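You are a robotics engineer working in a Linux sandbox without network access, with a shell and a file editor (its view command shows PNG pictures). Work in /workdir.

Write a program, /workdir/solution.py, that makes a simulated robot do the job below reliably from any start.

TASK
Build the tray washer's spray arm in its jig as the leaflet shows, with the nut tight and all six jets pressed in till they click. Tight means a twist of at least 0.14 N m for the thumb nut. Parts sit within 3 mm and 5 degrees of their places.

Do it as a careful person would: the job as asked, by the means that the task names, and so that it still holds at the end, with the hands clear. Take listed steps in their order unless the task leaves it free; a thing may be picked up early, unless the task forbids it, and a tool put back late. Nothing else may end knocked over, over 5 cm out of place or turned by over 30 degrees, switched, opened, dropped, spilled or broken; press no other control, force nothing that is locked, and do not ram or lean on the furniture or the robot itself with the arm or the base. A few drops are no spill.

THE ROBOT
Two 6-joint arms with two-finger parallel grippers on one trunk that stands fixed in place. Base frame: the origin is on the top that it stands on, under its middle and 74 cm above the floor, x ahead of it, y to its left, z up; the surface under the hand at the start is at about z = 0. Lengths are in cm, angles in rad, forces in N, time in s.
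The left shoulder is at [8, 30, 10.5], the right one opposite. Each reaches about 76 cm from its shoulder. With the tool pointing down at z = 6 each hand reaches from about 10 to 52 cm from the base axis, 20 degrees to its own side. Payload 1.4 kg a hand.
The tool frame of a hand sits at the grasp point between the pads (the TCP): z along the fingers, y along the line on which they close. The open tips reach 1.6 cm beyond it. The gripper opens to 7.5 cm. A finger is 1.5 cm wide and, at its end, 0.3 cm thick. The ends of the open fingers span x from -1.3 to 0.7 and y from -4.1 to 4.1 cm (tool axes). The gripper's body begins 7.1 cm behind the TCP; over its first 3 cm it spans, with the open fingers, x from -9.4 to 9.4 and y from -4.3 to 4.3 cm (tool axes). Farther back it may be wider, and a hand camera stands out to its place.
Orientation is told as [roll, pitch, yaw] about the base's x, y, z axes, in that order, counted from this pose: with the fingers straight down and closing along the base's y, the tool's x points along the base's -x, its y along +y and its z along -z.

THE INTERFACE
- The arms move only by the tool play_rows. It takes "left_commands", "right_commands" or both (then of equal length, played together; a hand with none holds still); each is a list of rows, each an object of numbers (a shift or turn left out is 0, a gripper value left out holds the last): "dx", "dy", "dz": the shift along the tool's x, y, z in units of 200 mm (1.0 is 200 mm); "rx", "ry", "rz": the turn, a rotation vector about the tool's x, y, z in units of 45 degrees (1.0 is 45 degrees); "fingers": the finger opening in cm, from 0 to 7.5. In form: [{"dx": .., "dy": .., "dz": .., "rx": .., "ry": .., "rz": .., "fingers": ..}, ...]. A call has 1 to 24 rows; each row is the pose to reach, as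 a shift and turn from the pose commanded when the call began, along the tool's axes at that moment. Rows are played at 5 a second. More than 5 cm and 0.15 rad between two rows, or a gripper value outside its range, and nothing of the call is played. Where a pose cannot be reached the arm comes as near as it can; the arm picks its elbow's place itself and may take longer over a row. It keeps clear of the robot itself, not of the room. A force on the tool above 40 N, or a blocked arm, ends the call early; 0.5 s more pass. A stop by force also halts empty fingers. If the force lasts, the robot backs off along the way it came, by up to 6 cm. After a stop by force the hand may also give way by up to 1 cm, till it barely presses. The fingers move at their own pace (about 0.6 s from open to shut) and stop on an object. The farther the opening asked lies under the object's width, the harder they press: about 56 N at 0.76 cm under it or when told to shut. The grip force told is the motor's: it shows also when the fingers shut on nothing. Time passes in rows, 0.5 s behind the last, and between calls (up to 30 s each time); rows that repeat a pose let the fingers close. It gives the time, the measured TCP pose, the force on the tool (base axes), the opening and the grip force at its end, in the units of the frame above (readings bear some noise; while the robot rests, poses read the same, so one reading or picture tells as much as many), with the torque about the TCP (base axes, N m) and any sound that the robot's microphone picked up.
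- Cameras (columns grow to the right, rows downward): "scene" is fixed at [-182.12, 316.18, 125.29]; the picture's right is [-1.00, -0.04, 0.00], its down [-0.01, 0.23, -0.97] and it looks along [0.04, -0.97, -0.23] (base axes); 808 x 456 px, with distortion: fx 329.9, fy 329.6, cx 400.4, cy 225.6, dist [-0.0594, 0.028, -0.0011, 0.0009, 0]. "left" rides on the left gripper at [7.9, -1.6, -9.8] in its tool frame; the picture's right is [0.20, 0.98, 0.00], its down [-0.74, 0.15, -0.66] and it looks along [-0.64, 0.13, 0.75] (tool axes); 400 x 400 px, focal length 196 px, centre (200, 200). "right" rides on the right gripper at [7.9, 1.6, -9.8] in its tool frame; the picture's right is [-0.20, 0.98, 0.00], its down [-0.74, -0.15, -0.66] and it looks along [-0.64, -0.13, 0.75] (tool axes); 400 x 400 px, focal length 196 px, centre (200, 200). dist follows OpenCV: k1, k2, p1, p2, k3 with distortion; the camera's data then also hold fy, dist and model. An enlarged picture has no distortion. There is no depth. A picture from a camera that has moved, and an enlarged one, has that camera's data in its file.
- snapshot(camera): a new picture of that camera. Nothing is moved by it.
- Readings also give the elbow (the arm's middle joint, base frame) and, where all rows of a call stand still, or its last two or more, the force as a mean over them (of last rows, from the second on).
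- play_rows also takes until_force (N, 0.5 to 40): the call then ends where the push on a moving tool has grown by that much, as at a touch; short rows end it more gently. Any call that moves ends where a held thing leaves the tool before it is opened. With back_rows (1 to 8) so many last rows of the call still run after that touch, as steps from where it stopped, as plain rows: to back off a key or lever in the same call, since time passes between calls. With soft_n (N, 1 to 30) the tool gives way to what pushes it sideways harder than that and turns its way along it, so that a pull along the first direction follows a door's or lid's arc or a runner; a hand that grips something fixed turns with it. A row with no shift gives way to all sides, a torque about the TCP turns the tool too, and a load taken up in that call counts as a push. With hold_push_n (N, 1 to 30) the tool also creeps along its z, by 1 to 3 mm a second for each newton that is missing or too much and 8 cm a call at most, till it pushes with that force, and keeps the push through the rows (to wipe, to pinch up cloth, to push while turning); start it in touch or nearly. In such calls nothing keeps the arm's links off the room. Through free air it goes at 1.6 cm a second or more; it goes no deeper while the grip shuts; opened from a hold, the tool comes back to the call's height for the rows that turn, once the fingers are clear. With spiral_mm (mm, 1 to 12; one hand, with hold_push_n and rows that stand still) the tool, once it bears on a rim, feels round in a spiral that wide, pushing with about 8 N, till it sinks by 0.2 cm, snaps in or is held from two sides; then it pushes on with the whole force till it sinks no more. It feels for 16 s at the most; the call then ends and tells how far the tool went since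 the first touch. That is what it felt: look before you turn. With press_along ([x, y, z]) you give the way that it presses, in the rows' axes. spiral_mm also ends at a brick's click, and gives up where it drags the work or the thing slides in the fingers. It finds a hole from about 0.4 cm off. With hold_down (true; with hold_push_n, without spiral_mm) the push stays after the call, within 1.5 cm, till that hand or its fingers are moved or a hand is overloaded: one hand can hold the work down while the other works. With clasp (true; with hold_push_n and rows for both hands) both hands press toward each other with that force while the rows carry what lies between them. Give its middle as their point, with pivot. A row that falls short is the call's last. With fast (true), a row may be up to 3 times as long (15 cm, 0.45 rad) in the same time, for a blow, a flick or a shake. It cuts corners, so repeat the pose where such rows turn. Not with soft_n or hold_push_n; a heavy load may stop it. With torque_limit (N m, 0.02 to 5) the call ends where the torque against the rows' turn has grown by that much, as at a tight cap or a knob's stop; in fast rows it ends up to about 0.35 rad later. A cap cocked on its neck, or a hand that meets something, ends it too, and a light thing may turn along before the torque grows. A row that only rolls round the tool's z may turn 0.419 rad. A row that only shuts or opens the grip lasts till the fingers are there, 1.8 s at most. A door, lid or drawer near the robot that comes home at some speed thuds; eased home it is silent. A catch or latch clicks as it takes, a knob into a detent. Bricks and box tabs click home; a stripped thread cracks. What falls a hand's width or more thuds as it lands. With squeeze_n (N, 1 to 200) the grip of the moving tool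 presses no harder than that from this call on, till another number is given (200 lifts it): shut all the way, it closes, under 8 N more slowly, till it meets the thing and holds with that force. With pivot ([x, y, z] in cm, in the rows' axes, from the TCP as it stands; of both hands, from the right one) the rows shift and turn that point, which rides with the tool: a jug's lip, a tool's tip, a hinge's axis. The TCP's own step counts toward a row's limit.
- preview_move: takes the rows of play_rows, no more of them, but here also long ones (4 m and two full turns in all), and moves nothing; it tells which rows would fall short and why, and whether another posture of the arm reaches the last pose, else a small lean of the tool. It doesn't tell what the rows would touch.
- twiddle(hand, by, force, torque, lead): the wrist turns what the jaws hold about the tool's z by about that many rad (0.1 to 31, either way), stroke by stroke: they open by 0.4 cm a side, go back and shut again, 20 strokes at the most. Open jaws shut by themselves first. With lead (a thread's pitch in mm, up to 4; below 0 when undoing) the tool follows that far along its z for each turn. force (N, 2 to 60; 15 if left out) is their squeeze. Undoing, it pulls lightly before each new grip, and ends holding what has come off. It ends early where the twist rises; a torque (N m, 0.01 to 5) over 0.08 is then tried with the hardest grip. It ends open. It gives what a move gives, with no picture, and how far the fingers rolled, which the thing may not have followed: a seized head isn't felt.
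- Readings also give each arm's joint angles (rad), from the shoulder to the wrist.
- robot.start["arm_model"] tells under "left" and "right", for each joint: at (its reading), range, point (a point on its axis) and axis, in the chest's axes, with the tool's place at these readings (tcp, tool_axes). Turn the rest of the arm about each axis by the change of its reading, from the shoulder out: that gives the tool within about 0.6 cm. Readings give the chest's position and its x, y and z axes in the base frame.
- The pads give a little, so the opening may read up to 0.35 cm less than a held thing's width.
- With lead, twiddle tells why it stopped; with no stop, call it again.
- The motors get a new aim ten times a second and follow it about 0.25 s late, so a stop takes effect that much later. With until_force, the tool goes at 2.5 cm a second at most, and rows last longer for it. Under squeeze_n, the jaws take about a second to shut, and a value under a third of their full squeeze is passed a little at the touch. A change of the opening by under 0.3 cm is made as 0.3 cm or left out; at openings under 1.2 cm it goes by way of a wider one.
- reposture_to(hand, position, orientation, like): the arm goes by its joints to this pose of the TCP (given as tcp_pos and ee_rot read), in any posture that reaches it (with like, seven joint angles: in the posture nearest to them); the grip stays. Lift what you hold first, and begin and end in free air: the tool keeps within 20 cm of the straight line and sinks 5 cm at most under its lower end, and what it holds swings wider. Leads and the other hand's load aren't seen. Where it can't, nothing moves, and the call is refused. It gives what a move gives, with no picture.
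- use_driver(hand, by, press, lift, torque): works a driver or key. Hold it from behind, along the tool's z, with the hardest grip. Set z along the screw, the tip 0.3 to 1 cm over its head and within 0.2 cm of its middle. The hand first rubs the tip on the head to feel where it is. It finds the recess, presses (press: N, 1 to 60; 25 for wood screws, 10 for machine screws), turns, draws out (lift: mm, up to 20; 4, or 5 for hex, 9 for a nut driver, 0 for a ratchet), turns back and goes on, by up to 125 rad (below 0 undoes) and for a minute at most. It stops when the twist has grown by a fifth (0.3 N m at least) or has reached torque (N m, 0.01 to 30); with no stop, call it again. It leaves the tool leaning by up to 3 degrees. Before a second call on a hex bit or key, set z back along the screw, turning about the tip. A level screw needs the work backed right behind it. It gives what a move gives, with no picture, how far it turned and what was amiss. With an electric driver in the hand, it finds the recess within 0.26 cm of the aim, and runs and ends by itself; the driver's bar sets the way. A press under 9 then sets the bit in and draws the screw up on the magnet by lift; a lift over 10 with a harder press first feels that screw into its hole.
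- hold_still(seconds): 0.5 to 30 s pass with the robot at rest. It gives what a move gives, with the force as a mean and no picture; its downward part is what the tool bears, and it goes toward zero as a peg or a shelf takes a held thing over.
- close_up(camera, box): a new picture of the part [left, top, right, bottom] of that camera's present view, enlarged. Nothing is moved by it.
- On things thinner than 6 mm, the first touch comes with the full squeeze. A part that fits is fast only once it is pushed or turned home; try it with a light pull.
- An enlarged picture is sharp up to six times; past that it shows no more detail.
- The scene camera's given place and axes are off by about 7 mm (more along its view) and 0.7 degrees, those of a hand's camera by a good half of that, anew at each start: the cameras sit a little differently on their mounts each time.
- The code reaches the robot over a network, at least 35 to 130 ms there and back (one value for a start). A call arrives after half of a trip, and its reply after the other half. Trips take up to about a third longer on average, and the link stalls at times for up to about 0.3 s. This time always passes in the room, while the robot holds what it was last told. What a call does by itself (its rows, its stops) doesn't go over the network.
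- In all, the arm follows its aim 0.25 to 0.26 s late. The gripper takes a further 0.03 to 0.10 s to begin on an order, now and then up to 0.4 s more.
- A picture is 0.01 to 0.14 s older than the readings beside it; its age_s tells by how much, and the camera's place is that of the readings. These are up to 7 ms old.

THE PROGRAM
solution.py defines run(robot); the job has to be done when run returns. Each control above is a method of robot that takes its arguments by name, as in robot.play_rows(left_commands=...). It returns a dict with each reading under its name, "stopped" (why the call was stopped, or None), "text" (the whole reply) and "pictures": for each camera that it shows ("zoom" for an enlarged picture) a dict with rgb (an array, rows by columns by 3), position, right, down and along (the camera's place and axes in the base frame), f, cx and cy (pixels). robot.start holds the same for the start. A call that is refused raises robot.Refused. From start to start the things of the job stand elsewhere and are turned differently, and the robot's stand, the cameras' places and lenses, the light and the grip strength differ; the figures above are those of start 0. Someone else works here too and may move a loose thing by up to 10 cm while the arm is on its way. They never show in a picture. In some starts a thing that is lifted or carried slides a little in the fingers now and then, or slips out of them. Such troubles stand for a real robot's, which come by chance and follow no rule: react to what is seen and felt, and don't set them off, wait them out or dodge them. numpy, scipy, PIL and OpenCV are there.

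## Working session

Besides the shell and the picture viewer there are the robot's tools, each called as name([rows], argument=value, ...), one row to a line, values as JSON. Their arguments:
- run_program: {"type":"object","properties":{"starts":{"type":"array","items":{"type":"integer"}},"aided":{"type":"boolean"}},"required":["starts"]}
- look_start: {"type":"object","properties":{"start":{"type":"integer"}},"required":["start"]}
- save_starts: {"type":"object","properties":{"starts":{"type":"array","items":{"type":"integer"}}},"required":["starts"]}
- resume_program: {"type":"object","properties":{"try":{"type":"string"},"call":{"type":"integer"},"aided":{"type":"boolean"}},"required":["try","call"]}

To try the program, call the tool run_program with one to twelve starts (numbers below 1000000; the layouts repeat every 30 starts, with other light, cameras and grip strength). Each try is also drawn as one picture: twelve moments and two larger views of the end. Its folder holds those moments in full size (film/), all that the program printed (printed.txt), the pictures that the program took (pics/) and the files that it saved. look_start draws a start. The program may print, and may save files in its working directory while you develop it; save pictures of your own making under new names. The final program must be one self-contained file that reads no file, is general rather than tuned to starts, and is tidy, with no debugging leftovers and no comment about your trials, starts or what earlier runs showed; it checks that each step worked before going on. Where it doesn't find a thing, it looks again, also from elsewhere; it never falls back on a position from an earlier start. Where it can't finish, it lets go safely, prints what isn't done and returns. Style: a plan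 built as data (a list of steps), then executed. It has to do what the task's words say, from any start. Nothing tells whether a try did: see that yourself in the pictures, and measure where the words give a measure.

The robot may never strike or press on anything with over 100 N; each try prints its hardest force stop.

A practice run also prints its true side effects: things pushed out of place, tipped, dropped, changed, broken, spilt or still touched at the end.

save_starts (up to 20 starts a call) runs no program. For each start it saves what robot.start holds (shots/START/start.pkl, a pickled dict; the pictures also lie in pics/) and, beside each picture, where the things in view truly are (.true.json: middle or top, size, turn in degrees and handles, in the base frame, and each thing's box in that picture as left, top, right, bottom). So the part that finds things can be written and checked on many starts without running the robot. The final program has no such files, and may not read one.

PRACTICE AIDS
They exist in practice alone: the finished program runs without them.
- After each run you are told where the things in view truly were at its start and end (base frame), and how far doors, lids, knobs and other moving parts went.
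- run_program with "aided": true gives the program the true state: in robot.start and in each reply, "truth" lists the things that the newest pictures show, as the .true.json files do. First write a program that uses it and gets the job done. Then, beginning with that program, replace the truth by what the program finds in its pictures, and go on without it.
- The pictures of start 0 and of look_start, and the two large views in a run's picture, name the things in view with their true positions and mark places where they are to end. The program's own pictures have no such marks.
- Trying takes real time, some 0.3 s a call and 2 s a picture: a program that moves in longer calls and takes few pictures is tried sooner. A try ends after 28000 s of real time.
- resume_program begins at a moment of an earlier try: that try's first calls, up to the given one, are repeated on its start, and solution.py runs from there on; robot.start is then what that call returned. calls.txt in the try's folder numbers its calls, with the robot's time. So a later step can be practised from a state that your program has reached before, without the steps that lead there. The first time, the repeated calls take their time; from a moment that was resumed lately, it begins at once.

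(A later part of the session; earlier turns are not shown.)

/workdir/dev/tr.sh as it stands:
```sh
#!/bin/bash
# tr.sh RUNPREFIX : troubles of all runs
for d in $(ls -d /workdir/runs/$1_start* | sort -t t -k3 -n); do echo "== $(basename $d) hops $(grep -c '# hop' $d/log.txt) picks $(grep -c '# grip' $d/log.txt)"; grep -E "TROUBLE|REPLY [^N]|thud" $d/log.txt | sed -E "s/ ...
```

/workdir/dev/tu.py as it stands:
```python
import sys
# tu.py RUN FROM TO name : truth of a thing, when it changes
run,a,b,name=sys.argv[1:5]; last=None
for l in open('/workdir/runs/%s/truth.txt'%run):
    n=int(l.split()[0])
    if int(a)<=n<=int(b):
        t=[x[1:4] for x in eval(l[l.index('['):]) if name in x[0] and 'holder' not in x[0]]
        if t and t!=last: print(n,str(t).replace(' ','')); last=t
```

View /tmp/m.png

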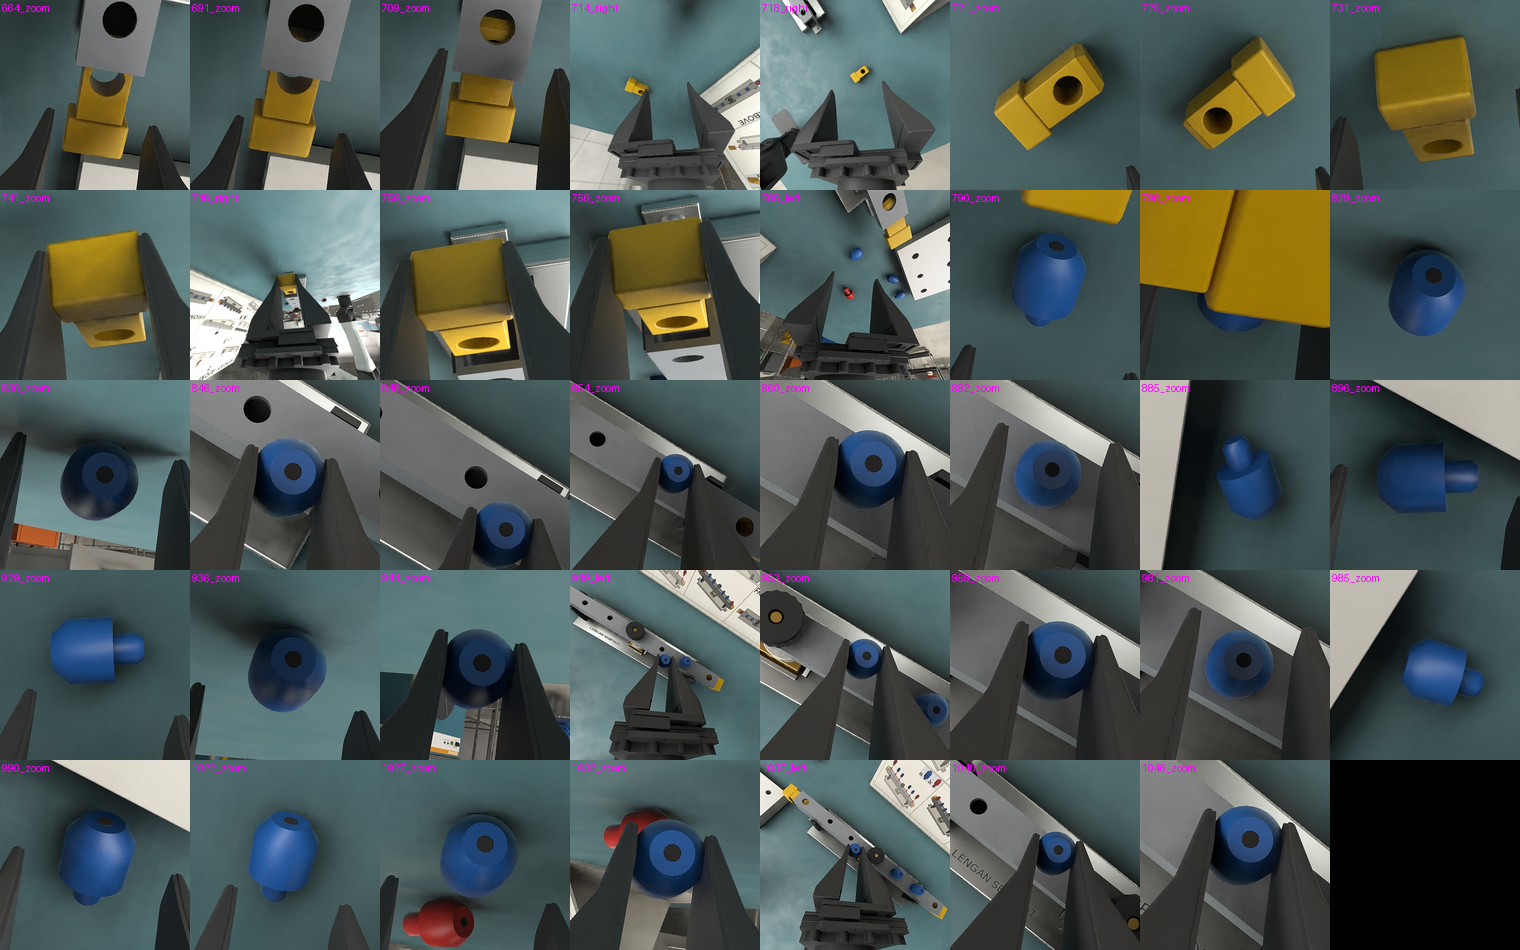

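run_program(starts=[90,93,120,123,153,183,101,102,103,104,105,106], aided=true)

```text
start 90: the program ran to its end; ended at 1413 s after 1112 calls; force stops 0; side effects: none; picture: runs/047_start90/film.png
truly, at the start (base frame, cm): spray tube middle [11.8, 1.8, 1.3], turned 87.0 degrees; end stopper middle [51.2, 44.3, 1.0], turned 132.0 degrees; end stopper middle [38.3, -16.0, 1.0], turned 174.0 degrees; thumb nut middle [44.9, -27.0, 0.8], turned 40.0 degrees; blue jet middle [38.9, 29.6, 1.0], turned -179.0 degrees; blue jet middle [35.2, 45.2, 1.0], turned -163.0 degrees; blue jet middle [34.9, 39.1, 1.0], turned -56.0 degrees; red jet middle [45.9, 37.0, 1.1], turned -100.0 degrees; jet holder middle [27.5, 40.0, 1.2], turned -90.0 degrees; leaflet middle [59.7, -0.3, 13.3], turned -91.0 degrees
truly, at the end (base frame, cm): brass axle middle [32.5, 9.0, 4.6], turned -90.0 degrees; bearing ring middle [32.5, 8.9, 3.2], turned 157.0 degrees; spray tube middle [32.5, 8.9, 5.1], turned 90.0 degrees; end stopper middle [32.6, -8.3, 5.1], turned -90.0 degrees; thumb nut middle [32.5, 8.9, 7.3], turned 10.0 degrees; blue jet middle [32.6, -1.6, 6.9], turned -131.0 degrees; blue jet middle [32.5, 3.4, 6.9], turned 174.0 degrees; red jet middle [32.6, -7.3, 6.5], turned 180.0 degrees; jet holder middle [27.5, 40.0, 1.2], turned -90.0 degrees
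The spray arm is built.

start 93: the program ran to its end; ended at 1316 s after 1078 calls; force stops 0; side effects: none; picture: runs/047_start93/film.png
truly, at the start (base frame, cm): spray tube middle [20.4, 23.7, 1.3], turned -149.0 degrees; end stopper middle [72.1, 27.6, 1.0], turned 78.0 degrees; blue jet middle [40.4, 42.7, 1.0], turned 30.0 degrees; blue jet middle [61.5, 33.4, 1.0], turned -97.0 degrees; blue jet middle [43.5, 20.6, 2.2], turned -99.0 degrees; blue jet middle [66.7, 23.4, 1.0], turned -4.0 degrees; red jet middle [42.9, 36.9, 1.1], turned 63.0 degrees; jet holder middle [54.8, 37.1, 1.2], turned -135.0 degrees; leaflet middle [60.1, -7.4, 13.3], turned -135.0 degrees
truly, at the end (base frame, cm): spray tube middle [36.4, 11.6, 5.1], turned 45.0 degrees; blue jet middle [73.3, 21.1, 1.0], turned 41.0 degrees; jet holder middle [54.8, 37.1, 1.2], turned -135.0 degrees
Stopped, as no hand can take the blue jet. Not done: press a blue jet in; press a red jet in; press a red jet in; take the hands clear

start 120: the program ran to its end; ended at 1423 s after 1160 calls; force stops 2, the hardest at 40 N; side effects: none; picture: runs/047_start120/film.png
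truly, at the start (base frame, cm): spray tube middle [11.8, 1.8, 1.3], turned 87.0 degrees; end stopper middle [51.2, 44.3, 1.0], turned 132.0 degrees; end stopper middle [38.3, -16.0, 1.0], turned 174.0 degrees; thumb nut middle [44.9, -27.0, 0.8], turned 40.0 degrees; blue jet middle [38.9, 29.6, 1.0], turned -179.0 degrees; blue jet middle [35.2, 45.2, 1.0], turned -163.0 degrees; blue jet middle [34.9, 39.1, 1.0], turned -56.0 degrees; red jet middle [45.9, 37.0, 1.1], turned -100.0 degrees; jet holder middle [27.5, 40.0, 1.2], turned -90.0 degrees; leaflet middle [59.7, -0.3, 13.3], turned -91.0 degrees
truly, at the end (base frame, cm): brass axle middle [32.5, 9.0, 4.6], turned -90.0 degrees; bearing ring middle [32.5, 8.9, 3.2], turned 158.0 degrees; spray tube middle [32.5, 8.9, 5.1], turned 90.0 degrees; end stopper middle [32.5, -8.3, 5.1], turned -90.0 degrees; thumb nut middle [32.5, 9.0, 7.3], turned -69.0 degrees; blue jet middle [32.5, -1.6, 6.9], turned -151.0 degrees; blue jet middle [32.5, 3.4, 6.9], turned 166.0 degrees; red jet middle [32.5, -7.3, 6.5], turned -172.0 degrees; jet holder middle [27.5, 40.0, 1.2], turned -90.0 degrees
The spray arm is built.

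start 123: the program ran to its end; ended at 1367 s after 1098 calls; force stops 0; side effects: none; picture: runs/047_start123/film.png
truly, at the start (base frame, cm): spray tube middle [20.4, 23.7, 1.3], turned -149.0 degrees; end stopper middle [72.1, 27.6, 1.0], turned 78.0 degrees; blue jet middle [40.4, 42.7, 1.0], turned 30.0 degrees; blue jet middle [61.5, 33.4, 1.0], turned -97.0 degrees; blue jet middle [43.5, 20.6, 2.2], turned -99.0 degrees; blue jet middle [66.7, 23.4, 1.0], turned -4.0 degrees; red jet middle [42.9, 36.9, 1.1], turned 63.0 degrees; jet holder middle [54.8, 37.1, 1.2], turned -135.0 degrees; leaflet middle [60.1, -7.4, 13.3], turned -135.0 degrees
truly, at the end (base frame, cm): brass axle middle [36.4, 11.6, 4.6], turned -135.0 degrees; bearing ring middle [36.4, 11.6, 3.2], turned -95.0 degrees; spray tube middle [36.4, 11.6, 5.1], turned 45.0 degrees; end stopper middle [24.1, -0.5, 5.1], turned -135.0 degrees; thumb nut middle [36.4, 11.6, 7.3], turned -52.0 degrees; blue jet middle [40.3, 15.5, 6.9], turned 91.0 degrees; blue jet middle [43.8, 19.0, 6.9], turned 112.0 degrees; blue jet middle [32.4, 7.7, 7.0], turned 149.0 degrees; red jet middle [47.9, 23.0, 6.4], turned 104.0 degrees; red jet middle [24.8, 0.2, 6.5], turned -36.0 degrees; jet holder middle [54.8, 37.1, 1.2], turned -135.0 degrees
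The spray arm is built.

start 153: the program ran to its end; ended at 1541 s after 1167 calls; force stops 0; side effects: none; picture: runs/047_start153/film.png
truly, at the start (base frame, cm): brass axle middle [11.7, -20.3, 3.4], turned -60.0 degrees; bearing ring middle [13.2, 2.9, 0.6], turned 168.0 degrees; spray tube middle [20.4, 23.7, 1.3], turned -149.0 degrees; end stopper middle [72.1, 27.6, 1.0], turned 78.0 degrees; end stopper middle [-1.4, 12.8, 1.0], turned 55.0 degrees; thumb nut middle [24.8, 10.8, 0.8], turned -75.0 degrees; blue jet middle [40.4, 42.7, 1.0], turned 30.0 degrees; blue jet middle [61.5, 33.4, 1.0], turned -97.0 degrees; blue jet middle [43.5, 20.6, 2.2], turned -99.0 degrees; blue jet middle [66.7, 23.4, 1.0], turned -4.0 degrees; red jet middle [42.9, 36.9, 1.1], turned 63.0 degrees; red jet middle [44.0, 6.8, 1.1], turned -154.0 degrees; jet holder middle [54.8, 37.1, 1.2], turned -135.0 degrees; leaflet middle [60.1, -7.4, 13.3], turned -135.0 degrees
truly, at the end (base frame, cm): brass axle middle [36.4, 11.6, 4.6], turned -135.0 degrees; bearing ring middle [36.4, 11.7, 3.2], turned -13.0 degrees; spray tube middle [36.4, 11.6, 5.1], turned 45.0 degrees; end stopper middle [48.6, 23.7, 5.1], turned 45.0 degrees; end stopper middle [24.2, -0.5, 5.1], turned -135.0 degrees; thumb nut middle [36.4, 11.6, 7.3], turned 89.0 degrees; blue jet middle [40.3, 15.5, 7.0], turned 98.0 degrees; blue jet middle [32.5, 7.8, 6.9], turned 153.0 degrees; blue jet middle [43.8, 19.0, 6.9], turned 89.0 degrees; blue jet middle [28.9, 4.2, 6.9], turned -159.0 degrees; red jet middle [24.9, 0.2, 6.5], turned -166.0 degrees; red jet middle [47.9, 23.0, 6.4], turned 76.0 degrees; jet holder middle [54.8, 37.1, 1.2], turned -135.0 degrees
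The spray arm is built.

start 183: the program ran to its end; ended at 1409 s after 1107 calls; force stops 0; side effects: none; picture: runs/047_start183/film.png
truly, at the start (base frame, cm): spray tube middle [20.4, 23.7, 1.3], turned -149.0 degrees; end stopper middle [72.1, 27.6, 1.0], turned 78.0 degrees; blue jet middle [40.4, 42.7, 1.0], turned 30.0 degrees; blue jet middle [61.5, 33.4, 1.0], turned -97.0 degrees; blue jet middle [43.5, 20.6, 2.2], turned -99.0 degrees; blue jet middle [66.7, 23.4, 1.0], turned -4.0 degrees; red jet middle [42.9, 36.9, 1.1], turned 63.0 degrees; jet holder middle [54.8, 37.1, 1.2], turned -135.0 degrees; leaflet middle [60.1, -7.4, 13.3], turned -135.0 degrees
truly, at the end (base frame, cm): brass axle middle [36.4, 11.6, 4.6], turned -135.0 degrees; bearing ring middle [36.4, 11.6, 3.2], turned 95.0 degrees; spray tube middle [36.4, 11.6, 5.1], turned 45.0 degrees; end stopper middle [48.5, 23.8, 5.1], turned 45.0 degrees; thumb nut middle [36.4, 11.6, 7.3], turned -47.0 degrees; blue jet middle [40.3, 15.5, 6.9], turned 96.0 degrees; blue jet middle [43.8, 19.1, 6.9], turned 88.0 degrees; blue jet middle [29.0, 4.2, 7.0], turned -157.0 degrees; blue jet middle [32.5, 7.7, 6.9], turned -173.0 degrees; red jet middle [47.8, 23.1, 6.5], turned 77.0 degrees; jet holder middle [54.8, 37.1, 1.2], turned -135.0 degrees
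The spray arm is built.

start 101: the program ran to its end; ended at 1624 s after 1252 calls; force stops 0; side effects: none; picture: runs/047_start101/film.png
truly, at the start (base frame, cm): spray tube middle [22.4, 26.0, 1.3], turned 31.0 degrees; end stopper middle [33.4, -24.2, 1.0], turned 27.0 degrees; blue jet middle [68.1, 28.0, 1.0], turned 27.0 degrees; blue jet middle [48.0, 46.3, 1.0], turned -30.0 degrees; red jet middle [45.8, 9.0, 1.1], turned 117.0 degrees; red jet middle [65.4, 35.4, 1.1], turned 176.0 degrees; jet holder middle [54.8, 37.1, 1.2], turned -135.0 degrees; leaflet middle [63.9, 0.1, 13.3], turned -141.0 degrees
truly, at the end (base frame, cm): brass axle middle [36.4, 11.6, 4.6], turned 135.0 degrees; bearing ring middle [36.4, 11.7, 3.2], turned 76.0 degrees; spray tube middle [36.4, 11.7, 5.1], turned -135.0 degrees; end stopper middle [48.5, 23.9, 5.1], turned 45.0 degrees; thumb nut middle [36.4, 11.6, 7.3], turned 21.0 degrees; blue jet middle [29.0, 4.2, 6.9], turned -42.0 degrees; blue jet middle [43.8, 19.1, 6.9], turned 83.0 degrees; blue jet middle [40.3, 15.6, 6.9], turned 82.0 degrees; blue jet middle [32.6, 7.8, 6.9], turned -72.0 degrees; red jet middle [47.8, 23.1, 6.5], turned 121.0 degrees; jet holder middle [54.8, 37.1, 1.2], turned -135.0 degrees
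The spray arm is built.

start 102: the program ran to its end; ended at 1373 s after 1094 calls; force stops 0; side effects: none; picture: runs/047_start102/film.png
truly, at the start (base frame, cm): brass axle middle [29.8, -32.8, 3.4], turned 147.0 degrees; bearing ring middle [43.4, -28.2, 0.6], turned 62.0 degrees; spray tube middle [22.6, 4.5, 1.3], turned -90.0 degrees; end stopper middle [6.2, 6.5, 1.0], turned 87.0 degrees; end stopper middle [10.5, -12.2, 1.0], turned 148.0 degrees; thumb nut middle [16.7, -18.3, 0.8], turned 95.0 degrees; blue jet middle [35.0, 22.7, 0.9], turned -82.0 degrees; blue jet middle [12.7, -6.2, 1.0], turned -92.0 degrees; blue jet middle [13.2, 5.7, 1.0], turned 11.0 degrees; blue jet middle [35.0, 8.8, 2.2], turned 99.0 degrees; red jet middle [42.8, -5.4, 1.1], turned 26.0 degrees; red jet middle [47.7, 38.1, 1.1], turned 79.0 degrees; jet holder middle [32.3, 31.0, 1.2], turned -82.0 degrees; leaflet middle [60.3, -5.0, 13.3], turned -98.0 degrees
truly, at the end (base frame, cm): brass axle middle [32.5, -1.0, 4.6], turned -180.0 degrees; bearing ring middle [32.5, -1.0, 3.2], turned 49.0 degrees; spray tube middle [32.5, -0.9, 5.1], turned -90.0 degrees; end stopper middle [32.5, 16.3, 5.1], turned 90.0 degrees; end stopper middle [32.4, -18.2, 5.1], turned -90.0 degrees; thumb nut middle [32.5, -1.0, 7.3], turned -14.0 degrees; blue jet middle [32.5, 9.6, 6.9], turned -137.0 degrees; blue jet middle [32.5, -11.4, 6.9], turned 78.0 degrees; blue jet middle [32.5, 4.6, 6.9], turned 163.0 degrees; blue jet middle [32.5, -6.4, 6.9], turned 174.0 degrees; red jet middle [32.5, 15.3, 6.4], turned -150.0 degrees; red jet middle [32.5, -17.1, 6.5], turned 179.0 degrees; jet holder middle [32.3, 31.0, 1.2], turned -82.0 degrees
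The spray arm is built.

start 103: the program ran to its end; ended at 1378 s after 1074 calls; force stops 0; side effects: none; picture: runs/047_start103/film.png
truly, at the start (base frame, cm): brass axle middle [34.1, -35.5, 3.4], turned -12.0 degrees; spray tube middle [18.6, -8.2, 1.3], turned -93.0 degrees; thumb nut middle [45.0, -41.7, 0.8], turned 24.0 degrees; blue jet middle [39.0, 14.7, 1.0], turned -110.0 degrees; blue jet middle [46.1, 18.3, 1.0], turned 40.0 degrees; red jet middle [45.6, 27.1, 1.1], turned -110.0 degrees; jet holder middle [27.5, 20.0, 1.2], turned -90.0 degrees; leaflet middle [59.0, -11.3, 13.3], turned -91.0 degrees
truly, at the end (base frame, cm): brass axle middle [32.5, -11.0, 4.6], turned 0.0 degrees; bearing ring middle [32.6, -11.0, 3.2], turned -97.0 degrees; spray tube middle [32.5, -11.0, 5.1], turned -90.0 degrees; end stopper middle [32.6, 6.2, 5.1], turned 90.0 degrees; end stopper middle [32.4, -28.2, 5.1], turned -91.0 degrees; thumb nut middle [32.5, -11.0, 7.3], turned -117.0 degrees; blue jet middle [32.5, -16.5, 6.9], turned 137.0 degrees; blue jet middle [32.4, -21.5, 6.9], turned 106.0 degrees; red jet middle [32.4, -27.2, 6.5], turned -119.0 degrees; red jet middle [32.6, 5.2, 6.4], turned -149.0 degrees; jet holder middle [27.5, 20.0, 1.2], turned -90.0 degrees
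The spray arm is built.

start 104: the program ran to its end; ended at 1263 s after 977 calls; force stops 0; side effects: none; picture: runs/047_start104/film.png
truly, at the start (base frame, cm): bearing ring middle [46.8, -33.3, 0.6], turned 6.0 degrees; spray tube middle [15.4, -20.2, 1.3], turned 88.0 degrees; end stopper middle [36.6, -42.7, 1.0], turned -62.0 degrees; thumb nut middle [40.0, -13.5, 0.8], turned -169.0 degrees; blue jet middle [42.6, 22.2, 1.0], turned 70.0 degrees; blue jet middle [36.8, 21.7, 1.0], turned 10.0 degrees; jet holder middle [27.5, 20.0, 1.2], turned -90.0 degrees; leaflet middle [56.5, -3.7, 13.3], turned -80.0 degrees
truly, at the end (base frame, cm): brass axle middle [32.5, -11.0, 4.6], turned 0.0 degrees; bearing ring middle [32.5, -11.1, 3.2], turned 157.0 degrees; spray tube middle [32.5, -11.0, 5.1], turned 90.0 degrees; end stopper middle [32.6, -28.2, 5.1], turned -90.0 degrees; end stopper middle [32.4, 6.2, 5.1], turned 90.0 degrees; thumb nut middle [32.5, -11.0, 7.3], turned -40.0 degrees; blue jet middle [32.5, -5.5, 6.9], turned -173.0 degrees; blue jet middle [32.5, -16.5, 6.9], turned 164.0 degrees; blue jet middle [32.5, -0.5, 6.9], turned -138.0 degrees; red jet middle [32.5, 5.2, 6.4], turned 76.0 degrees; red jet middle [32.6, -27.2, 6.4], turned -97.0 degrees; jet holder middle [27.5, 20.0, 1.2], turned -90.0 degrees
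The spray arm is built.

start 105: the program ran to its end; ended at 1514 s after 1200 calls; force stops 0; side effects: none; picture: runs/047_start105/film.png
truly, at the start (base frame, cm): spray tube middle [40.6, -0.5, 1.3], turned 86.0 degrees; thumb nut middle [36.3, -34.1, 0.8], turned 68.0 degrees; red jet middle [43.9, 28.2, 1.1], turned 95.0 degrees; jet holder middle [27.5, 40.0, 1.2], turned -90.0 degrees; leaflet middle [60.2, 13.2, 13.3], turned -93.0 degrees
truly, at the end (base frame, cm): brass axle middle [32.5, 9.0, 4.6], turned 180.0 degrees; bearing ring middle [32.5, 9.0, 3.2], turned 24.0 degrees; spray tube middle [32.5, 9.0, 5.1], turned 90.0 degrees; end stopper middle [32.5, 26.2, 5.1], turned 90.0 degrees; thumb nut middle [32.5, 9.0, 7.3], turned 146.0 degrees; blue jet middle [32.5, 19.5, 6.9], turned -138.0 degrees; blue jet middle [32.5, 14.5, 6.9], turned -171.0 degrees; red jet middle [32.5, 25.2, 6.4], turned 113.0 degrees; jet holder middle [27.5, 40.0, 1.2], turned -90.0 degrees
The spray arm is built.

start 106: the program ran to its end; ended at 1548 s after 1153 calls; force stops 0; side effects: none; picture: runs/047_start106/film.png
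truly, at the start (base frame, cm): brass axle middle [43.1, -35.1, 3.4], turned -137.0 degrees; bearing ring middle [38.0, -22.9, 0.6], turned -58.0 degrees; spray tube middle [22.4, -12.6, 1.3], turned -91.0 degrees; end stopper middle [43.7, -13.2, 1.0], turned 90.0 degrees; thumb nut middle [11.9, -2.6, 0.8], turned -17.0 degrees; blue jet middle [44.8, 23.8, 1.0], turned -21.0 degrees; blue jet middle [27.7, 20.2, 1.0], turned 134.0 degrees; blue jet middle [18.2, 8.0, 1.0], turned 176.0 degrees; blue jet middle [40.3, 12.9, 1.0], turned 120.0 degrees; red jet middle [43.4, 32.3, 1.1], turned 165.0 degrees; red jet middle [38.8, 2.9, 1.1], turned -39.0 degrees; jet holder middle [27.5, 30.0, 1.2], turned -90.0 degrees; leaflet middle [58.2, 9.6, 13.3], turned -90.0 degrees
truly, at the end (base frame, cm): brass axle middle [32.5, -1.0, 4.6], turned -90.0 degrees; bearing ring middle [32.5, -1.0, 3.2], turned -119.0 degrees; spray tube middle [32.5, -1.0, 5.1], turned -90.0 degrees; end stopper middle [32.4, 16.3, 5.1], turned 90.0 degrees; end stopper middle [32.6, -18.2, 5.1], turned -90.0 degrees; thumb nut middle [32.5, -1.0, 7.3], turned 132.0 degrees; blue jet middle [32.5, -6.5, 6.9], turned 167.0 degrees; blue jet middle [32.5, 9.5, 6.9], turned -129.0 degrees; blue jet middle [32.6, -11.5, 6.9], turned 87.0 degrees; blue jet middle [32.5, 4.5, 6.9], turned 150.0 degrees; red jet middle [32.4, 15.2, 6.4], turned 106.0 degrees; red jet middle [32.6, -17.2, 6.4], turned -144.0 degrees; jet holder middle [27.5, 30.0, 1.2], turned -90.0 degrees
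The spray arm is built.
```

```bash
cd /workdir; bash dev/tr.sh 047 3 2>&1 | cut -c1-170 | head -40; for s in 90 120; do echo == $s; awk '/MARK STEP/{s=$4} (s==7||s==8) && /push |eased|seated|grip|REPLY|hop|MARK STEP|plan/' runs/047_start$s/log.txt | sed -E 's/\[[^]]*\] \[/[/' | cut -c1-90 | awk '{printf "%s | ", $0} END{print ""}' | sed 's/#  *//g; s/  */ /g' | cut -c1-3500; done
```

```text
== 047_start90 hops 0 picks 19
== 047_start93 hops 15 picks 14
311 lay the spray tube over the axle 'the tube does not go in'
1059 press a blue jet in 'the blue jet does not lie as expected'
1064 press a blue jet in 'the blue jet is not where it seemed to be'
== 047_start101 hops 0 picks 21
59 clear the jig 'the nut is not where it seemed to be' x2
351 put the thumb nut on 'the nut is not where it seemed to be'
== 047_start102 hops 0 picks 19
== 047_start103 hops 1 picks 19
== 047_start104 hops 0 picks 16
== 047_start105 hops 0 picks 22
107 set the axle into the jig's pocket 'no hand can take the axle'
109 set the axle into the jig's pocket 'the stopper does not lie as expected'
115 set the axle into the jig's pocket 'the stopper is not where it seemed to be'
== 047_start106 hops 0 picks 19
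353 tighten the thumb nut 'the nut is not on its thread'
532 REPLY stopped in row 2 (left hand): the arm was blocked; the commanded pose is now the measured one []
748 press a blue jet in 'the blue jet is not where it seemed to be'
== 047_start120 hops 0 picks 20
231 put the thumb nut on 'the nut is not where it seemed to be'
511 REPLY stopped in row 2 (right hand): the force on the tool passed its limit at 40 N (the readings are from after the stop); th
568 REPLY stopped in row 2 (left hand): the force on the tool passed its limit at 40 N (the readings are from after the stop); the
== 047_start123 hops 0 picks 19
495 REPLY stopped in row 2 (right hand): the arm was blocked; the commanded pose is now the measured one []
== 047_start153 hops 0 picks 19
257 put the thumb nut on 'the nut does not lie as expected'
260 put the thumb nut on 'the nut is not where it seemed to be'
510 REPLY stopped in row 2 (right hand): the arm was blocked; the commanded pose is now the measured one []
== 047_start183 hops 0 picks 19
512 REPLY stopped in row 2 (right hand): the arm was blocked; the commanded pose is now the measured one []
== 90
424 MARK STEP 7 push an end stopper in clock 622 real 1091 cpu 44 | 428 plan stopper 0 [ 37.9 -16.19 0.94] home 0.51 direct 1.28 | 443 grip stopper 2.51 2.56 [-0.01 -0.06 -0.05 -0. -0. 0. ] | 475 push 5 left 2.62 [-1.9 -5.5 0.1] | 476 push 7 left 2.57 [-1.6 -8.4 0.9] | 477 push 9 left 2.53 [-1. -9.4 1.2] | 478 push 11 left 2.47 [ -0.4 -12. 1. ] | 479 push 13 left 2.23 [ 0.6 -13.6 0.6] | 480 push 15 left 1.54 [ -1.8 -14.3 1.6] | 481 push 15 left 0.96 [ -1.6 -14.7 1.5] | 482 push 15 left 0.29 [ -1.4 -14.5 0.5] | 483 push 15 left -0.19 [ -1.7 -14.9 1.2] | 484 push 15 left -0.37 [ -3.4 -17.6 0.8] | 485 push 17 left -0.44 [ 0.2 -19.2 1.5] | 486 push 19 left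 -0.50 [ -1.9 -21.9 3.1] | 487 push 21 left -0.54 [ -2.8 -23.6 1.3] | 488 eased -0.09 [2. 0.4 2.9] | 492 seated [ 0.41 -0.06 0.09 0. 0.02 0. ] | 492 MARK STEP 8 push an end stopper in clock 695 real 1209 cpu 49 | 497 plan stopper 0 [51.48 44.02 0.94] home 0.51 direct 0.63 | 508 grip stopper 2.51 2.56 [-0.04 0.01 -0.01 0.01 -0. 0. ] | 535 push 6 left 2.45 [-0.5 5. 0.4] | 536 push 8 left 2.30 [0.8 9.1 0.5] | 537 push 10 left 1.87 [ 0. 9.3 -0.3] | 538 push 10 left 1.41 [1.3 9.7 0.9] | 539 push 10 left 0.94 [0.8 7.8 0.4] | 540 push 10 left 0.47 [1.7 8.3 0.5] | 541 push 10 left -0.09 [1.3 8.7 0.9] | 542 push 10 left -0.44 [ 0.5 10.4 1.5] | 543 push 10 left -0.49 [-0.2 13.4 1.6] | 544 push 12 left -0.54 [ 0.5 14.3 2.8] | 545 push 14 left -0.57 [-0.2 16.4 1.9] | 546 push 16 left -0.64 [-1.1 18.7 1.4] | 547 eased -0.24 [-0.3 1.3 -0.3] | 550 seated [-0.06 -0.02 0.01 -0.01 0. 0. ] | 
== 120
438 MARK STEP 7 push an end stopper in clock 633 real 1109 cpu 47 | 443 plan stopper 0 [ 37.74 -16.17 0.94] home 0.50 direct 1.27 | 455 grip stopper 2.51 2.56 [ 0.09 -0.04 0.01 0. 0.01 -0. ] | 484 push 5 left 2.83 [-0.8 -6.1 -0.4] | 485 push 7 left 2.79 [ 2.2 -7.2 1.1] | 486 push 9 left 2.73 [-1.8 -9.8 -0.3] | 487 push 11 left 2.09 [ -1.7 -10.8 1. ] | 488 push 11 left 1.42 [ -0.9 -11.5 0.7] | 489 push 11 left 0.88 [ -2. -10.9 0.1] | 490 push 11 left 0.43 [ -1. -11. 0.6] | 491 push 11 left -0.03 [ -1.7 -11.1 1.3] | 492 push 11 left -0.22 [ -2.5 -13.2 -0.1] | 493 push 13 left -0.28 [ -2. -14.9 0.9] | 494 push 15 left -0.35 [ 3.1 -16. 2.4] | 495 push 17 left -0.40 [ 1.2 -18.8 1.5] | 496 eased 0.10 [ 0.3 -1.1 -0.8] | 497 push 5 left -0.06 [ 0.3 -4.6 0.3] | 498 push 7 left -0.13 [ 0.7 -7.1 1.9] | 499 push 9 left -0.18 [ -1.5 -10.6 1.4] | 500 push 11 left -0.26 [ -4.5 -13.5 0.6] | 501 push 13 left -0.30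 [ -2. -15.2 2.1] | 502 push 15 left -0.35 [ -2. -18.4 1.3] | 503 push 17 left -0.40 [ -1.5 -19.1 2.1] | 504 push 19 left -0.46 [ -0.7 -21. 2.8] | 505 push 21 left -0.54 [ 4.1 -21.8 4.9] | 506 push 23 left -0.57 [ -2.2 -25.1 1.9] | 507 push 25 left -0.61 [ -1.1 -28.2 2.2] | 508 push 27 left -0.65 [ -0.2 -29.5 3.6] | 509 push 29 left -0.72 [ -0.3 -31.9 4.4] | 510 push 31 left -0.79 [ -2.6 -35.3 3.9] | 511 REPLY stopped in row 2 (right hand): the force on the tool passed its limit at 40 N (t | 511 push 33 left 0.01 [-1.4 -0.3 -2.9] | 511 eased 0.01 [-1.4 -0.3 -2.9] | 514 seated [ 0.32 -0.05 0.1 0. 0.03 0. ] | 514 MARK STEP 8 push an end stopper in clock 711 real 1243 cpu 50 | 519 plan stopper 0 [51.36 44.07 0.94] home 0.50 direct 0.62 | 530 grip stopper 2.52 2.56 [ 0.03 -0.07 -0. 0.01 -0. -0. ] | 555 push 9 left 2.44 [2.3 9.3 0.8] | 556 push 11 left 2.37 [-0.1 12.3 0.1] | 557 push 13 left 2.14 [-0.3 13.2 0.1] | 558 push 15 left 1.71 [ 0.3 14.6 0.9] | 559 push 15 left 1.63 [-0.4 17.4 0.7] | 560 push 17 left 1.56 [ 1.3 19.4 1.8] | 561 push 19 left 1.45 [-0.6 21.2 0.9] | 562 push 21 left 1.41 [ 0.8 23.9 0.4] | 563 push 23 left 1.31 [ 0.5 25.8 1. ] | 564 push 25 left 1.23 [-0.4 28.5 2. ] | 565 push 27 left 1.18 [ 0. 30.5 2.8] | 566 push 29 left 1.09 [-0.3 31.6 2.1] | 567 push 31 left 1.01 [ 0.1 33.9 0.3] | 568 REPLY stopped in row 2 (left hand): the force on the tool passed its limit at 40 N (th | 568 push 33 left 1.97 [ 0.5 -0.8 -0.2] | 568 eased 1.97 [ 0.5 -0.8 -0.2] | 569 push 5 left 1.53 [-0.8 4.1 -0.8] | 570 push 5 left 1.52 [ 1.6 10.2 -0.2] | 571 push 7 left 1.48 [-4.1 8.7 -1.1] | 572 push 9 left 1.46 [-1. 13.1 -0.5] | 573 push 11 left 1.43 [-1.5 13.6 1. ] | 574 push 13 left 1.38 [ 0.5 16.7 0.8] | 575 push 15 left 1.32 [-1.2 17.9 0.7] | 576 push 17 left 1.25 [-0.3 21. 0.9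] | 577 push 19 left 1.14 [-3.5 20.2 -0.4] | 578 push 21 left 1.10 [ 0.8 25.6 0.6] | 579 push 23 left 1.06 [-0.3 25.7 0.8] | 580 push 25 left 0.98 [-1.7 28.6 0.9] | 581 push 27 left 0.91 [ 0. 30.8 0.6] | 582 push 29 left 0.86 [-1. 31.8 0.4] | 583 push 31 left 0.79 [-1.7 34.3 -0.1] | 584 REPLY stopped in row 2 (left hand): the arm was blocked; the commanded pose is now the | 584 push 33 left 1.85 [1.7 1.4 0.2] | 584 eased 1.85 [1.7 1.4 0.2] | 589 seated [-1.75 0.03 0.02 -0. -0.01 -0.01] | 594 grip stopper 2.51 2.64 [ 0.09 0.03 0.03 -0. 0. 0. ] | 595 push 5 left 1.50 [2.5 7.5 1.7] | 596 push 5 left 1.46 [0.6 7.2 1.7] | 597 push 7 left 1.39 [-0.4 7.4 0.3] | 598 push 9 left 1.35 [-1.5 8.5 1.6] | 599 push 11 left 1.27 [-2.9 10.1 -0.3] | 600 push 13 left 1.14 [ 0.3 13.5 2.2] | 601 pu
```

```bash
cd /workdir && awk '$1>=545 && $1<=625' runs/047_start120/log.txt | grep -v "fit jig" | cut -c1-140 | sed 's/  */ /g' | awk 'NR%1==0' | head -75; python dev/tu.py 047_start120 545 625 "end stopper" | cut -c1-80 | tr '\n' ' '; python dev/tu.py 047_start120 545 625 "spray tube" | cut -c1-80 | tr '\n' ' '
```

```text
546 fit tube q 0.99 ev 599/604 strain 9.2 [ 0. -0.01 0.26 -0.73 0.15 0.02]
546 fit stopper q 0.77 ev 731/943 strain 1.6 [-0.03 0.01 -0.05 0.08 0.23 -0.19]
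546 fit stopper q 0.77 ev 733/951 strain 0.4 [-0.03 0.01 -0.04 0.13 0.3 -0.22]
546 # miss 0.06
546 MARK aimed clock 745 real 1298 cpu 55
547 # touch left 3.56 lag 0.09 [-0. 0.07 0. -0. 0. -0. ] [-0.6 0.7 0.4]
548 # touch left 3.24 lag 0.08 [-0.03 0.04 0.09 -0. 0. -0. ] [1.6 1.9 0. ]
549 # touch left 3.16 lag 0.29 [-0.02 0.02 0.07 -0. -0. -0.01] [-0.7 2. -0.8]
550 # touch left 3.15 lag 0.58 [-0.01 -0.05 0.02 0. -0.02 0. ] [ 1.8 3.7 -0.2]
551 # touch left 2.75 lag 0.48 [-0.04 0.06 0.14 0. -0. -0. ] [0. 3.3 0.1]
552 # touch left 2.71 lag 0.74 [-0.04 0.03 0.15 0. -0. -0. ] [-0.1 4.5 -0.5]
553 # touch left 2.70 lag 1.03 [-0.04 0.03 0.13 0. -0.01 -0. ] [-0.1 5.8 0.8]
554 # touch left 2.65 lag 1.28 [-0.04 0.03 0.14 0. -0.01 -0. ] [0.6 8.7 1.6]
555 # push 9 left 2.44 [ 0.03 0.14 -0.09 -0.01 0. -0. ] [2.3 9.3 0.8] 
556 # push 11 left 2.37 [ 0.02 0.14 -0.08 -0.01 0.01 -0.01] [-0.1 12.3 0.1] 
557 # push 13 left 2.14 [ 0.02 0.17 -0.08 -0.01 0.01 -0.01] [-0.3 13.2 0.1] 
558 # push 15 left 1.71 [ 0.03 0.22 -0.1 -0.02 0.02 -0.01] [ 0.3 14.6 0.9] 
559 # push 15 left 1.63 [ 0.03 0.22 -0.09 -0.02 0.02 -0.01] [-0.4 17.4 0.7] 
560 # push 17 left 1.56 [ 0.03 0.23 -0.11 -0.02 0.02 -0.01] [ 1.3 19.4 1.8] 
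561 # push 19 left 1.45 [ 0.04 0.24 -0.14 -0.02 0.02 -0.01] [-0.6 21.2 0.9] 
562 # push 21 left 1.41 [ 0.05 0.28 -0.16 -0.02 0.02 -0.01] [ 0.8 23.9 0.4] 
563 # push 23 left 1.31 [ 0.05 0.28 -0.17 -0.02 0.02 -0.01] [ 0.5 25.8 1. ] 
564 # push 25 left 1.23 [ 0.06 0.29 -0.18 -0.01 0.02 -0.01] [-0.4 28.5 2. ] 
565 # push 27 left 1.18 [ 0.06 0.31 -0.19 -0.01 0.02 -0.01] [ 0. 30.5 2.8] 
566 # push 29 left 1.09 [ 0.07 0.35 -0.24 -0.01 0.02 -0.01] [-0.3 31.6 2.1] 
567 # push 31 left 1.01 [ 0.08 0.34 -0.27 -0.01 0.02 -0.01] [ 0.1 33.9 0.3] 
568 REPLY stopped in row 2 (left hand): the force on the tool passed its limit at 40 N (the readings are from after the stop); the commanded
568 # push 33 left 1.97 [-0.03 0.07 0.1 0. -0.04 0.01] [ 0.5 -0.8 -0.2] 
568 # eased 1.97 [ 0.5 -0.8 -0.2]
569 # push 5 left 1.53 [-0.02 0.3 0.09 -0.02 0.01 -0.01] [-0.8 4.1 -0.8] 
570 # push 5 left 1.52 [-0.03 0.3 0.1 -0.01 0.01 -0.01] [ 1.6 10.2 -0.2] 
571 # push 7 left 1.48 [-0.01 0.32 0.04 -0.01 0.01 -0.01] [-4.1 8.7 -1.1] 
572 # push 9 left 1.46 [-0. 0.32 0.02 -0.01 0.01 -0.01] [-1. 13.1 -0.5] 
573 # push 11 left 1.43 [ 0. 0.33 0. -0.01 0.02 -0.01] [-1.5 13.6 1. ] 
574 # push 13 left 1.38 [ 0.01 0.33 -0.03 -0.01 0.02 -0.01] [ 0.5 16.7 0.8] 
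575 # push 15 left 1.32 [ 0.02 0.33 -0.06 -0.01 0.02 -0.01] [-1.2 17.9 0.7] 
576 # push 17 left 1.25 [ 0.02 0.33 -0.06 -0.01 0.02 -0.01] [-0.3 21. 0.9] 
577 # push 19 left 1.14 [ 0.05 0.36 -0.17 -0.01 0.02 -0.01] [-3.5 20.2 -0.4] 
578 # push 21 left 1.10 [ 0.05 0.37 -0.18 -0.01 0.02 -0.01] [ 0.8 25.6 0.6] 
579 # push 23 left 1.06 [ 0.06 0.35 -0.21 -0.01 0.02 -0. ] [-0.3 25.7 0.8] 
580 # push 25 left 0.98 [ 0.09 0.37 -0.29 -0.01 0.02 -0. ] [-1.7 28.6 0.9] 
581 # push 27 left 0.91 [ 0.09 0.39 -0.31 -0.01 0.02 -0. ] [ 0. 30.8 0.6] 
582 # push 29 left 0.86 [ 0.1 0.39 -0.35 -0.01 0.03 -0. ] [-1. 31.8 0.4] 
583 # push 31 left 0.79 [ 0.11 0.38 -0.38 -0.01 0.03 0. ] [-1.7 34.3 -0.1] 
584 REPLY stopped in row 2 (left hand): the arm was blocked; the commanded pose is now the measured one []
584 # push 33 left 1.85 [-0.02 0.01 0.07 0. -0.05 0.01] [1.7 1.4 0.2] 
584 # eased 1.85 [1.7 1.4 0.2]
587 fit tube q 0.93 ev 483/550 strain 2.8 [-0.11 -0.15 0.13 0.08 0.27 -0.2 ]
587 fit stopper q 0.17 ev 114/283 strain 8.8 [ 0.01 0.64 0.03 -0.18 1.27 -1.16]
589 fit tube q 0.97 ev 531/428 strain 2.1 [-0.11 -0.04 0.06 0.15 0.36 -0.18]
589 fit stopper q 0.75 ev 691/278 strain 6.2 [ 0.06 1.71 0.13 -1.46 -0.07 -0.98]
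589 # seated [-1.75 0.03 0.02 -0. -0.01 -0.01]
594 # grip stopper 2.51 2.64 [ 0.09 0.03 0.03 -0. 0. 0. ]
595 # push 5 left 1.50 [ 0.04 0.12 -0.22 -0. 0.01 0. ] [2.5 7.5 1.7] 
596 # push 5 left 1.46 [ 0.05 0.11 -0.25 -0. 0.01 0. ] [0.6 7.2 1.7] 
597 # push 7 left 1.39 [ 0.05 0.15 -0.26 -0. 0.01 -0. ] [-0.4 7.4 0.3] 
598 # push 9 left 1.35 [ 0.05 0.17 -0.27 -0. 0.01 0. ] [-1.5 8.5 1.6] 
599 # push 11 left 1.27 [ 0.06 0.18 -0.3 -0. 0.01 0. ] [-2.9 10.1 -0.3] 
600 # push 13 left 1.14 [ 0.06 0.19 -0.32 -0. 0.01 0. ] [ 0.3 13.5 2.2] 
601 # push 15 left 0.67 [ 0.08 0.25 -0.42 -0. 0.02 0. ] [ 2.3 13. 3.3] 
602 # push 15 left 0.32 [ 0.08 0.23 -0.38 -0. 0.02 0.01] [ 1.7 14.5 2.3] 
603 # push 15 left 0.07 [ 0.08 0.23 -0.4 -0.01 0.02 0.01] [-0.1 14.5 1.9] 
604 # push 15 left -0.32 [ 0.07 0.22 -0.37 -0.01 0.02 0.01] [-0.3 13.9 1.5] 
605 # push 15 left -0.48 [ 0.07 0.18 -0.33 -0.01 0.02 0. ] [ 0.6 15.1 2.7] 
606 # push 17 left -0.58 [ 0.07 0.15 -0.35 -0. 0.02 -0. ] [ 1.6 19.5 2.9] 
607 # push 19 left -0.66 [ 0.09 0.19 -0.43 -0. 0.02 0. ] [ 1.2 20.6 3.4] 
608 # push 21 left -0.71 [ 0.09 0.22 -0.44 0. 0.02 0. ] [ 0.9 23.5 3.6] 
609 # eased -0.17 [1.7 0.5 0.2]
612 fit tube q 0.94 ev 553/460 strain 2.0 [-0.04 -0.16 0.13 -0.03 0.12 -0.22]
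612 fit stopper q 1.00 ev 230/287 strain 0.6 [ 0. 0.03 0.07 0.09 0.27 -0.26]
612 # seated [-0.05 -0. 0.01 -0. 0. -0. ]
612 MARK STEP 9 press a blue jet in clock 811 real 1437 cpu 55
612 # seats [0.76 0.76 0.76 0.76] [0. 0. 0. 0.]
612 # route 1.20 0 2 [2.06 5. ]
612 # route 1.10 0 2 [1.32 5. ]
545 [[[32.5,29.8,5.4],90.0,4],[[32.4,-8.2,5.1],-89.0,1]] 547 [[[32.5,29.6,5.3],90.0,4],[[32.4,-8.2,5.1],-89.0,1]] 548 [[[32.5,29.3,5.2],90.0,4],[[32.4,-8.3,5.1],-90.0,1]] 549 [[[32.6,29.2,5.2],90.0,4],[[32.4,-8.4,5.1],-90.0,1]] 550 [[[32.6,29.2,5.2],90.0,3],[[32.4,-8.4,5.1],-90.0,1]] 551 [[[32.5,28.8,5.1],90.0,4],[[32.4,-8.4,5.1],-90.0,1]] 552 [[[32.6,28.8,5.1],90.0,4],[[32.4,-8.4,5.1],-90.0,1]] 554 [[[32.6,28.8,5.1],90.0,3],[[32.4,-8.4,5.1],-90.0,1]] 555 [[[32.6,28.7,5.3],90.0,4],[[32.4,-8.5,5.1],-90.0,0]] 557 [[[32.6,28.5,5.3],90.0,4],[[32.4,-8.5,5.1],-90.0,0]] 558 [[[32.5,28.1,5.3],90.0,5],[[32.4,-8.5,5.1],-90.0,0]] 559 [[[32.5,28.0,5.3],91.0,5],[[32.4,-8.5,5.1],-90.0,0]] 560 [[[32.5,28.0,5.3],91.0,5],[[32.4,-8.5,5.1],-90.0,1]] 561 [[[32.5,27.9,5.3],91.0,4],[[32.4,-8.5,5.1],-90.0,1]] 562 [[[32.5,27.9,5.4],91.0,4],[[32.4,-8.5,5.1],-90.0,1]] 565 [[[32.5,27.8,5.4],91.0,4],[[32.4,-8.5,5.1],-90.0,1]] 566 [[[32.5,27.8,5.4],91.0,4],[[32.4,-8.6,5.1],-90.0,1]] 568 [[[32.6,28.1,5.1],90.0,2],[[32.4,-8.2,5.1],-90.0,1]] 569 [[[32.4,27.8,5.1],90.0,4],[[32.5,-8.4,5.2],-89.0,1]] 570 [[[32.4,27.8,5.1],90.0,4],[[32.5,-8.5,5.2],-89.0,1]] 571 [[[32.4,27.8,5.2],90.0,4],[[32.5,-8.5,5.2],-89.0,1]] 574 [[[32.5,27.8,5.2],90.0,4],[[32.5,-8.5,5.2],-89.0,1]] 576 [[[32.5,27.7,5.3],90.0,4],[[32.5,-8.5,5.2],-89.0,1]] 577 [[[32.5,27.7,5.3],90.0,4],[[32.4,-8.5,5.1],-89.0,1]] 578 [[[32.5,27.7,5.3],90.0,4],[[32.4,-8.5,5.1],-90.0,1]] 579 [[[32.5,27.7,5.4],90.0,4],[[32.4,-8.5,5.1],-90.0,1]] 580 [[[32.5,27.7,5.4],90.0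,4],[[32.4,-8.6,5.1],-90.0,1]] 581 [[[32.5,27.6,5.4],90.0,4],[[32.4,-8.6,5.1],-90.0,1]] 582 [[[32.5,27.6,5.4],90.0,4],[[32.4,-8.6,5.1],-90.0,2]] 583 [[[32.5,27.6,5.5],90.0,3],[[32.4,-8.6,5.1],-90.0,2]] 584 [[[32.6,28.0,5.1],89.0,1],[[32.4,-8.2,5.1],-90.0,1]] 585 [[[32.5,27.8,5.1],89.0,1],[[32.4,-8.3,5.1],-89.0,1]] 594 [[[32.6,27.8,5.1],89.0,1],[[32.4,-8.3,5.1],-89.0,1]] 595 [[[32.5,27.7,5.2],89.0,1],[[32.5,-8.4,5.1],-89.0,1]] 596 [[[32.5,27.7,5.3],89.0,1],[[32.5,-8.4,5.1],-89.0,1]] 597 [[[32.5,27.7,5.3],89.0,1],[[32.5,-8.5,5.2],-89.0,1]] 600 [[[32.5,27.6,5.3],89.0,1],[[32.5,-8.5,5.2],-89.0,1]] 601 [[[32.4,27.1,5.4],89.0,2],[[32.5,-8.5,5.1],-89.0,1]] 602 [[[32.4,26.8,5.4],89.0,1],[[32.5,-8.5,5.1],-89.0,1]] 603 [[[32.4,26.5,5.4],89.0,1],[[32.5,-8.5,5.1],-89.0,1]] 604 [[[32.4,26.1,5.4],89.0,1],[[32.5,-8.5,5.1],-89.0,1]] 605 [[[32.5,26.0,5.3],89.0,1],[[32.5,-8.5,5.2],-89.0,1]] 606 [[[32.5,26.0,5.3],90.0,1],[[32.4,-8.5,5.2],-90.0,1]] 607 [[[32.5,25.9,5.4],90.0,1],[[32.4,-8.5,5.1],-90.0,1]] 609 [[[32.5,26.1,5.2],90.0,1],[[32.4,-8.4,5.1],-89.0,1]] 610 [[[32.5,26.1,5.1],90.0,1],[[32.4,-8.3,5.1],-89.0,1]] 616 [[[32.4,-8.3,5.1],-89.0,1]] 545 [[[32.5,9.0,5.1],90.0,0]] 548 [[[32.5,8.9,5.1],90.0,0]] 551 [[[32.5,8.9,5.2],90.0,0]] 553 [[[32.5,8.9,5.1],90.0,0]] 554 [[[32.5,8.8,5.1],90.0,0]] 555 [[[32.5,8.8,5.3],90.0,1]] 556 [[[32.5,8.7,5.3],90.0,1]] 568 [[[32.5,9.0,5.1],90.0,0]] 569 [[[32.5,8.8,5.2],90.0,0]] 571 [[[32.5,8.8,5.2],90.0,1]] 573 [[[32.5,8.8,5.3],90.0,1]] 574 [[[32.5,8.7,5.3],90.0,1]] 583 [[[32.5,8.7,5.3],90.0,2]] 584 [[[32.5,9.1,5.1],90.0,0]] 585 [[[32.5,8.9,5.1],90.0,0]] 595 [[[32.5,8.8,5.2],90.0,0]] 601 [[[32.5,8.7,5.3],90.0,1]] 605 [[[32.5,8.7,5.3],90.0,0]] 607 [[[32.5,8.7,5.3],90.0,1]] 609 [[[32.5,8.9,5.2],90.0,0]] 610 [[[32.5,8.9,5.1],90.0,0]] 
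```

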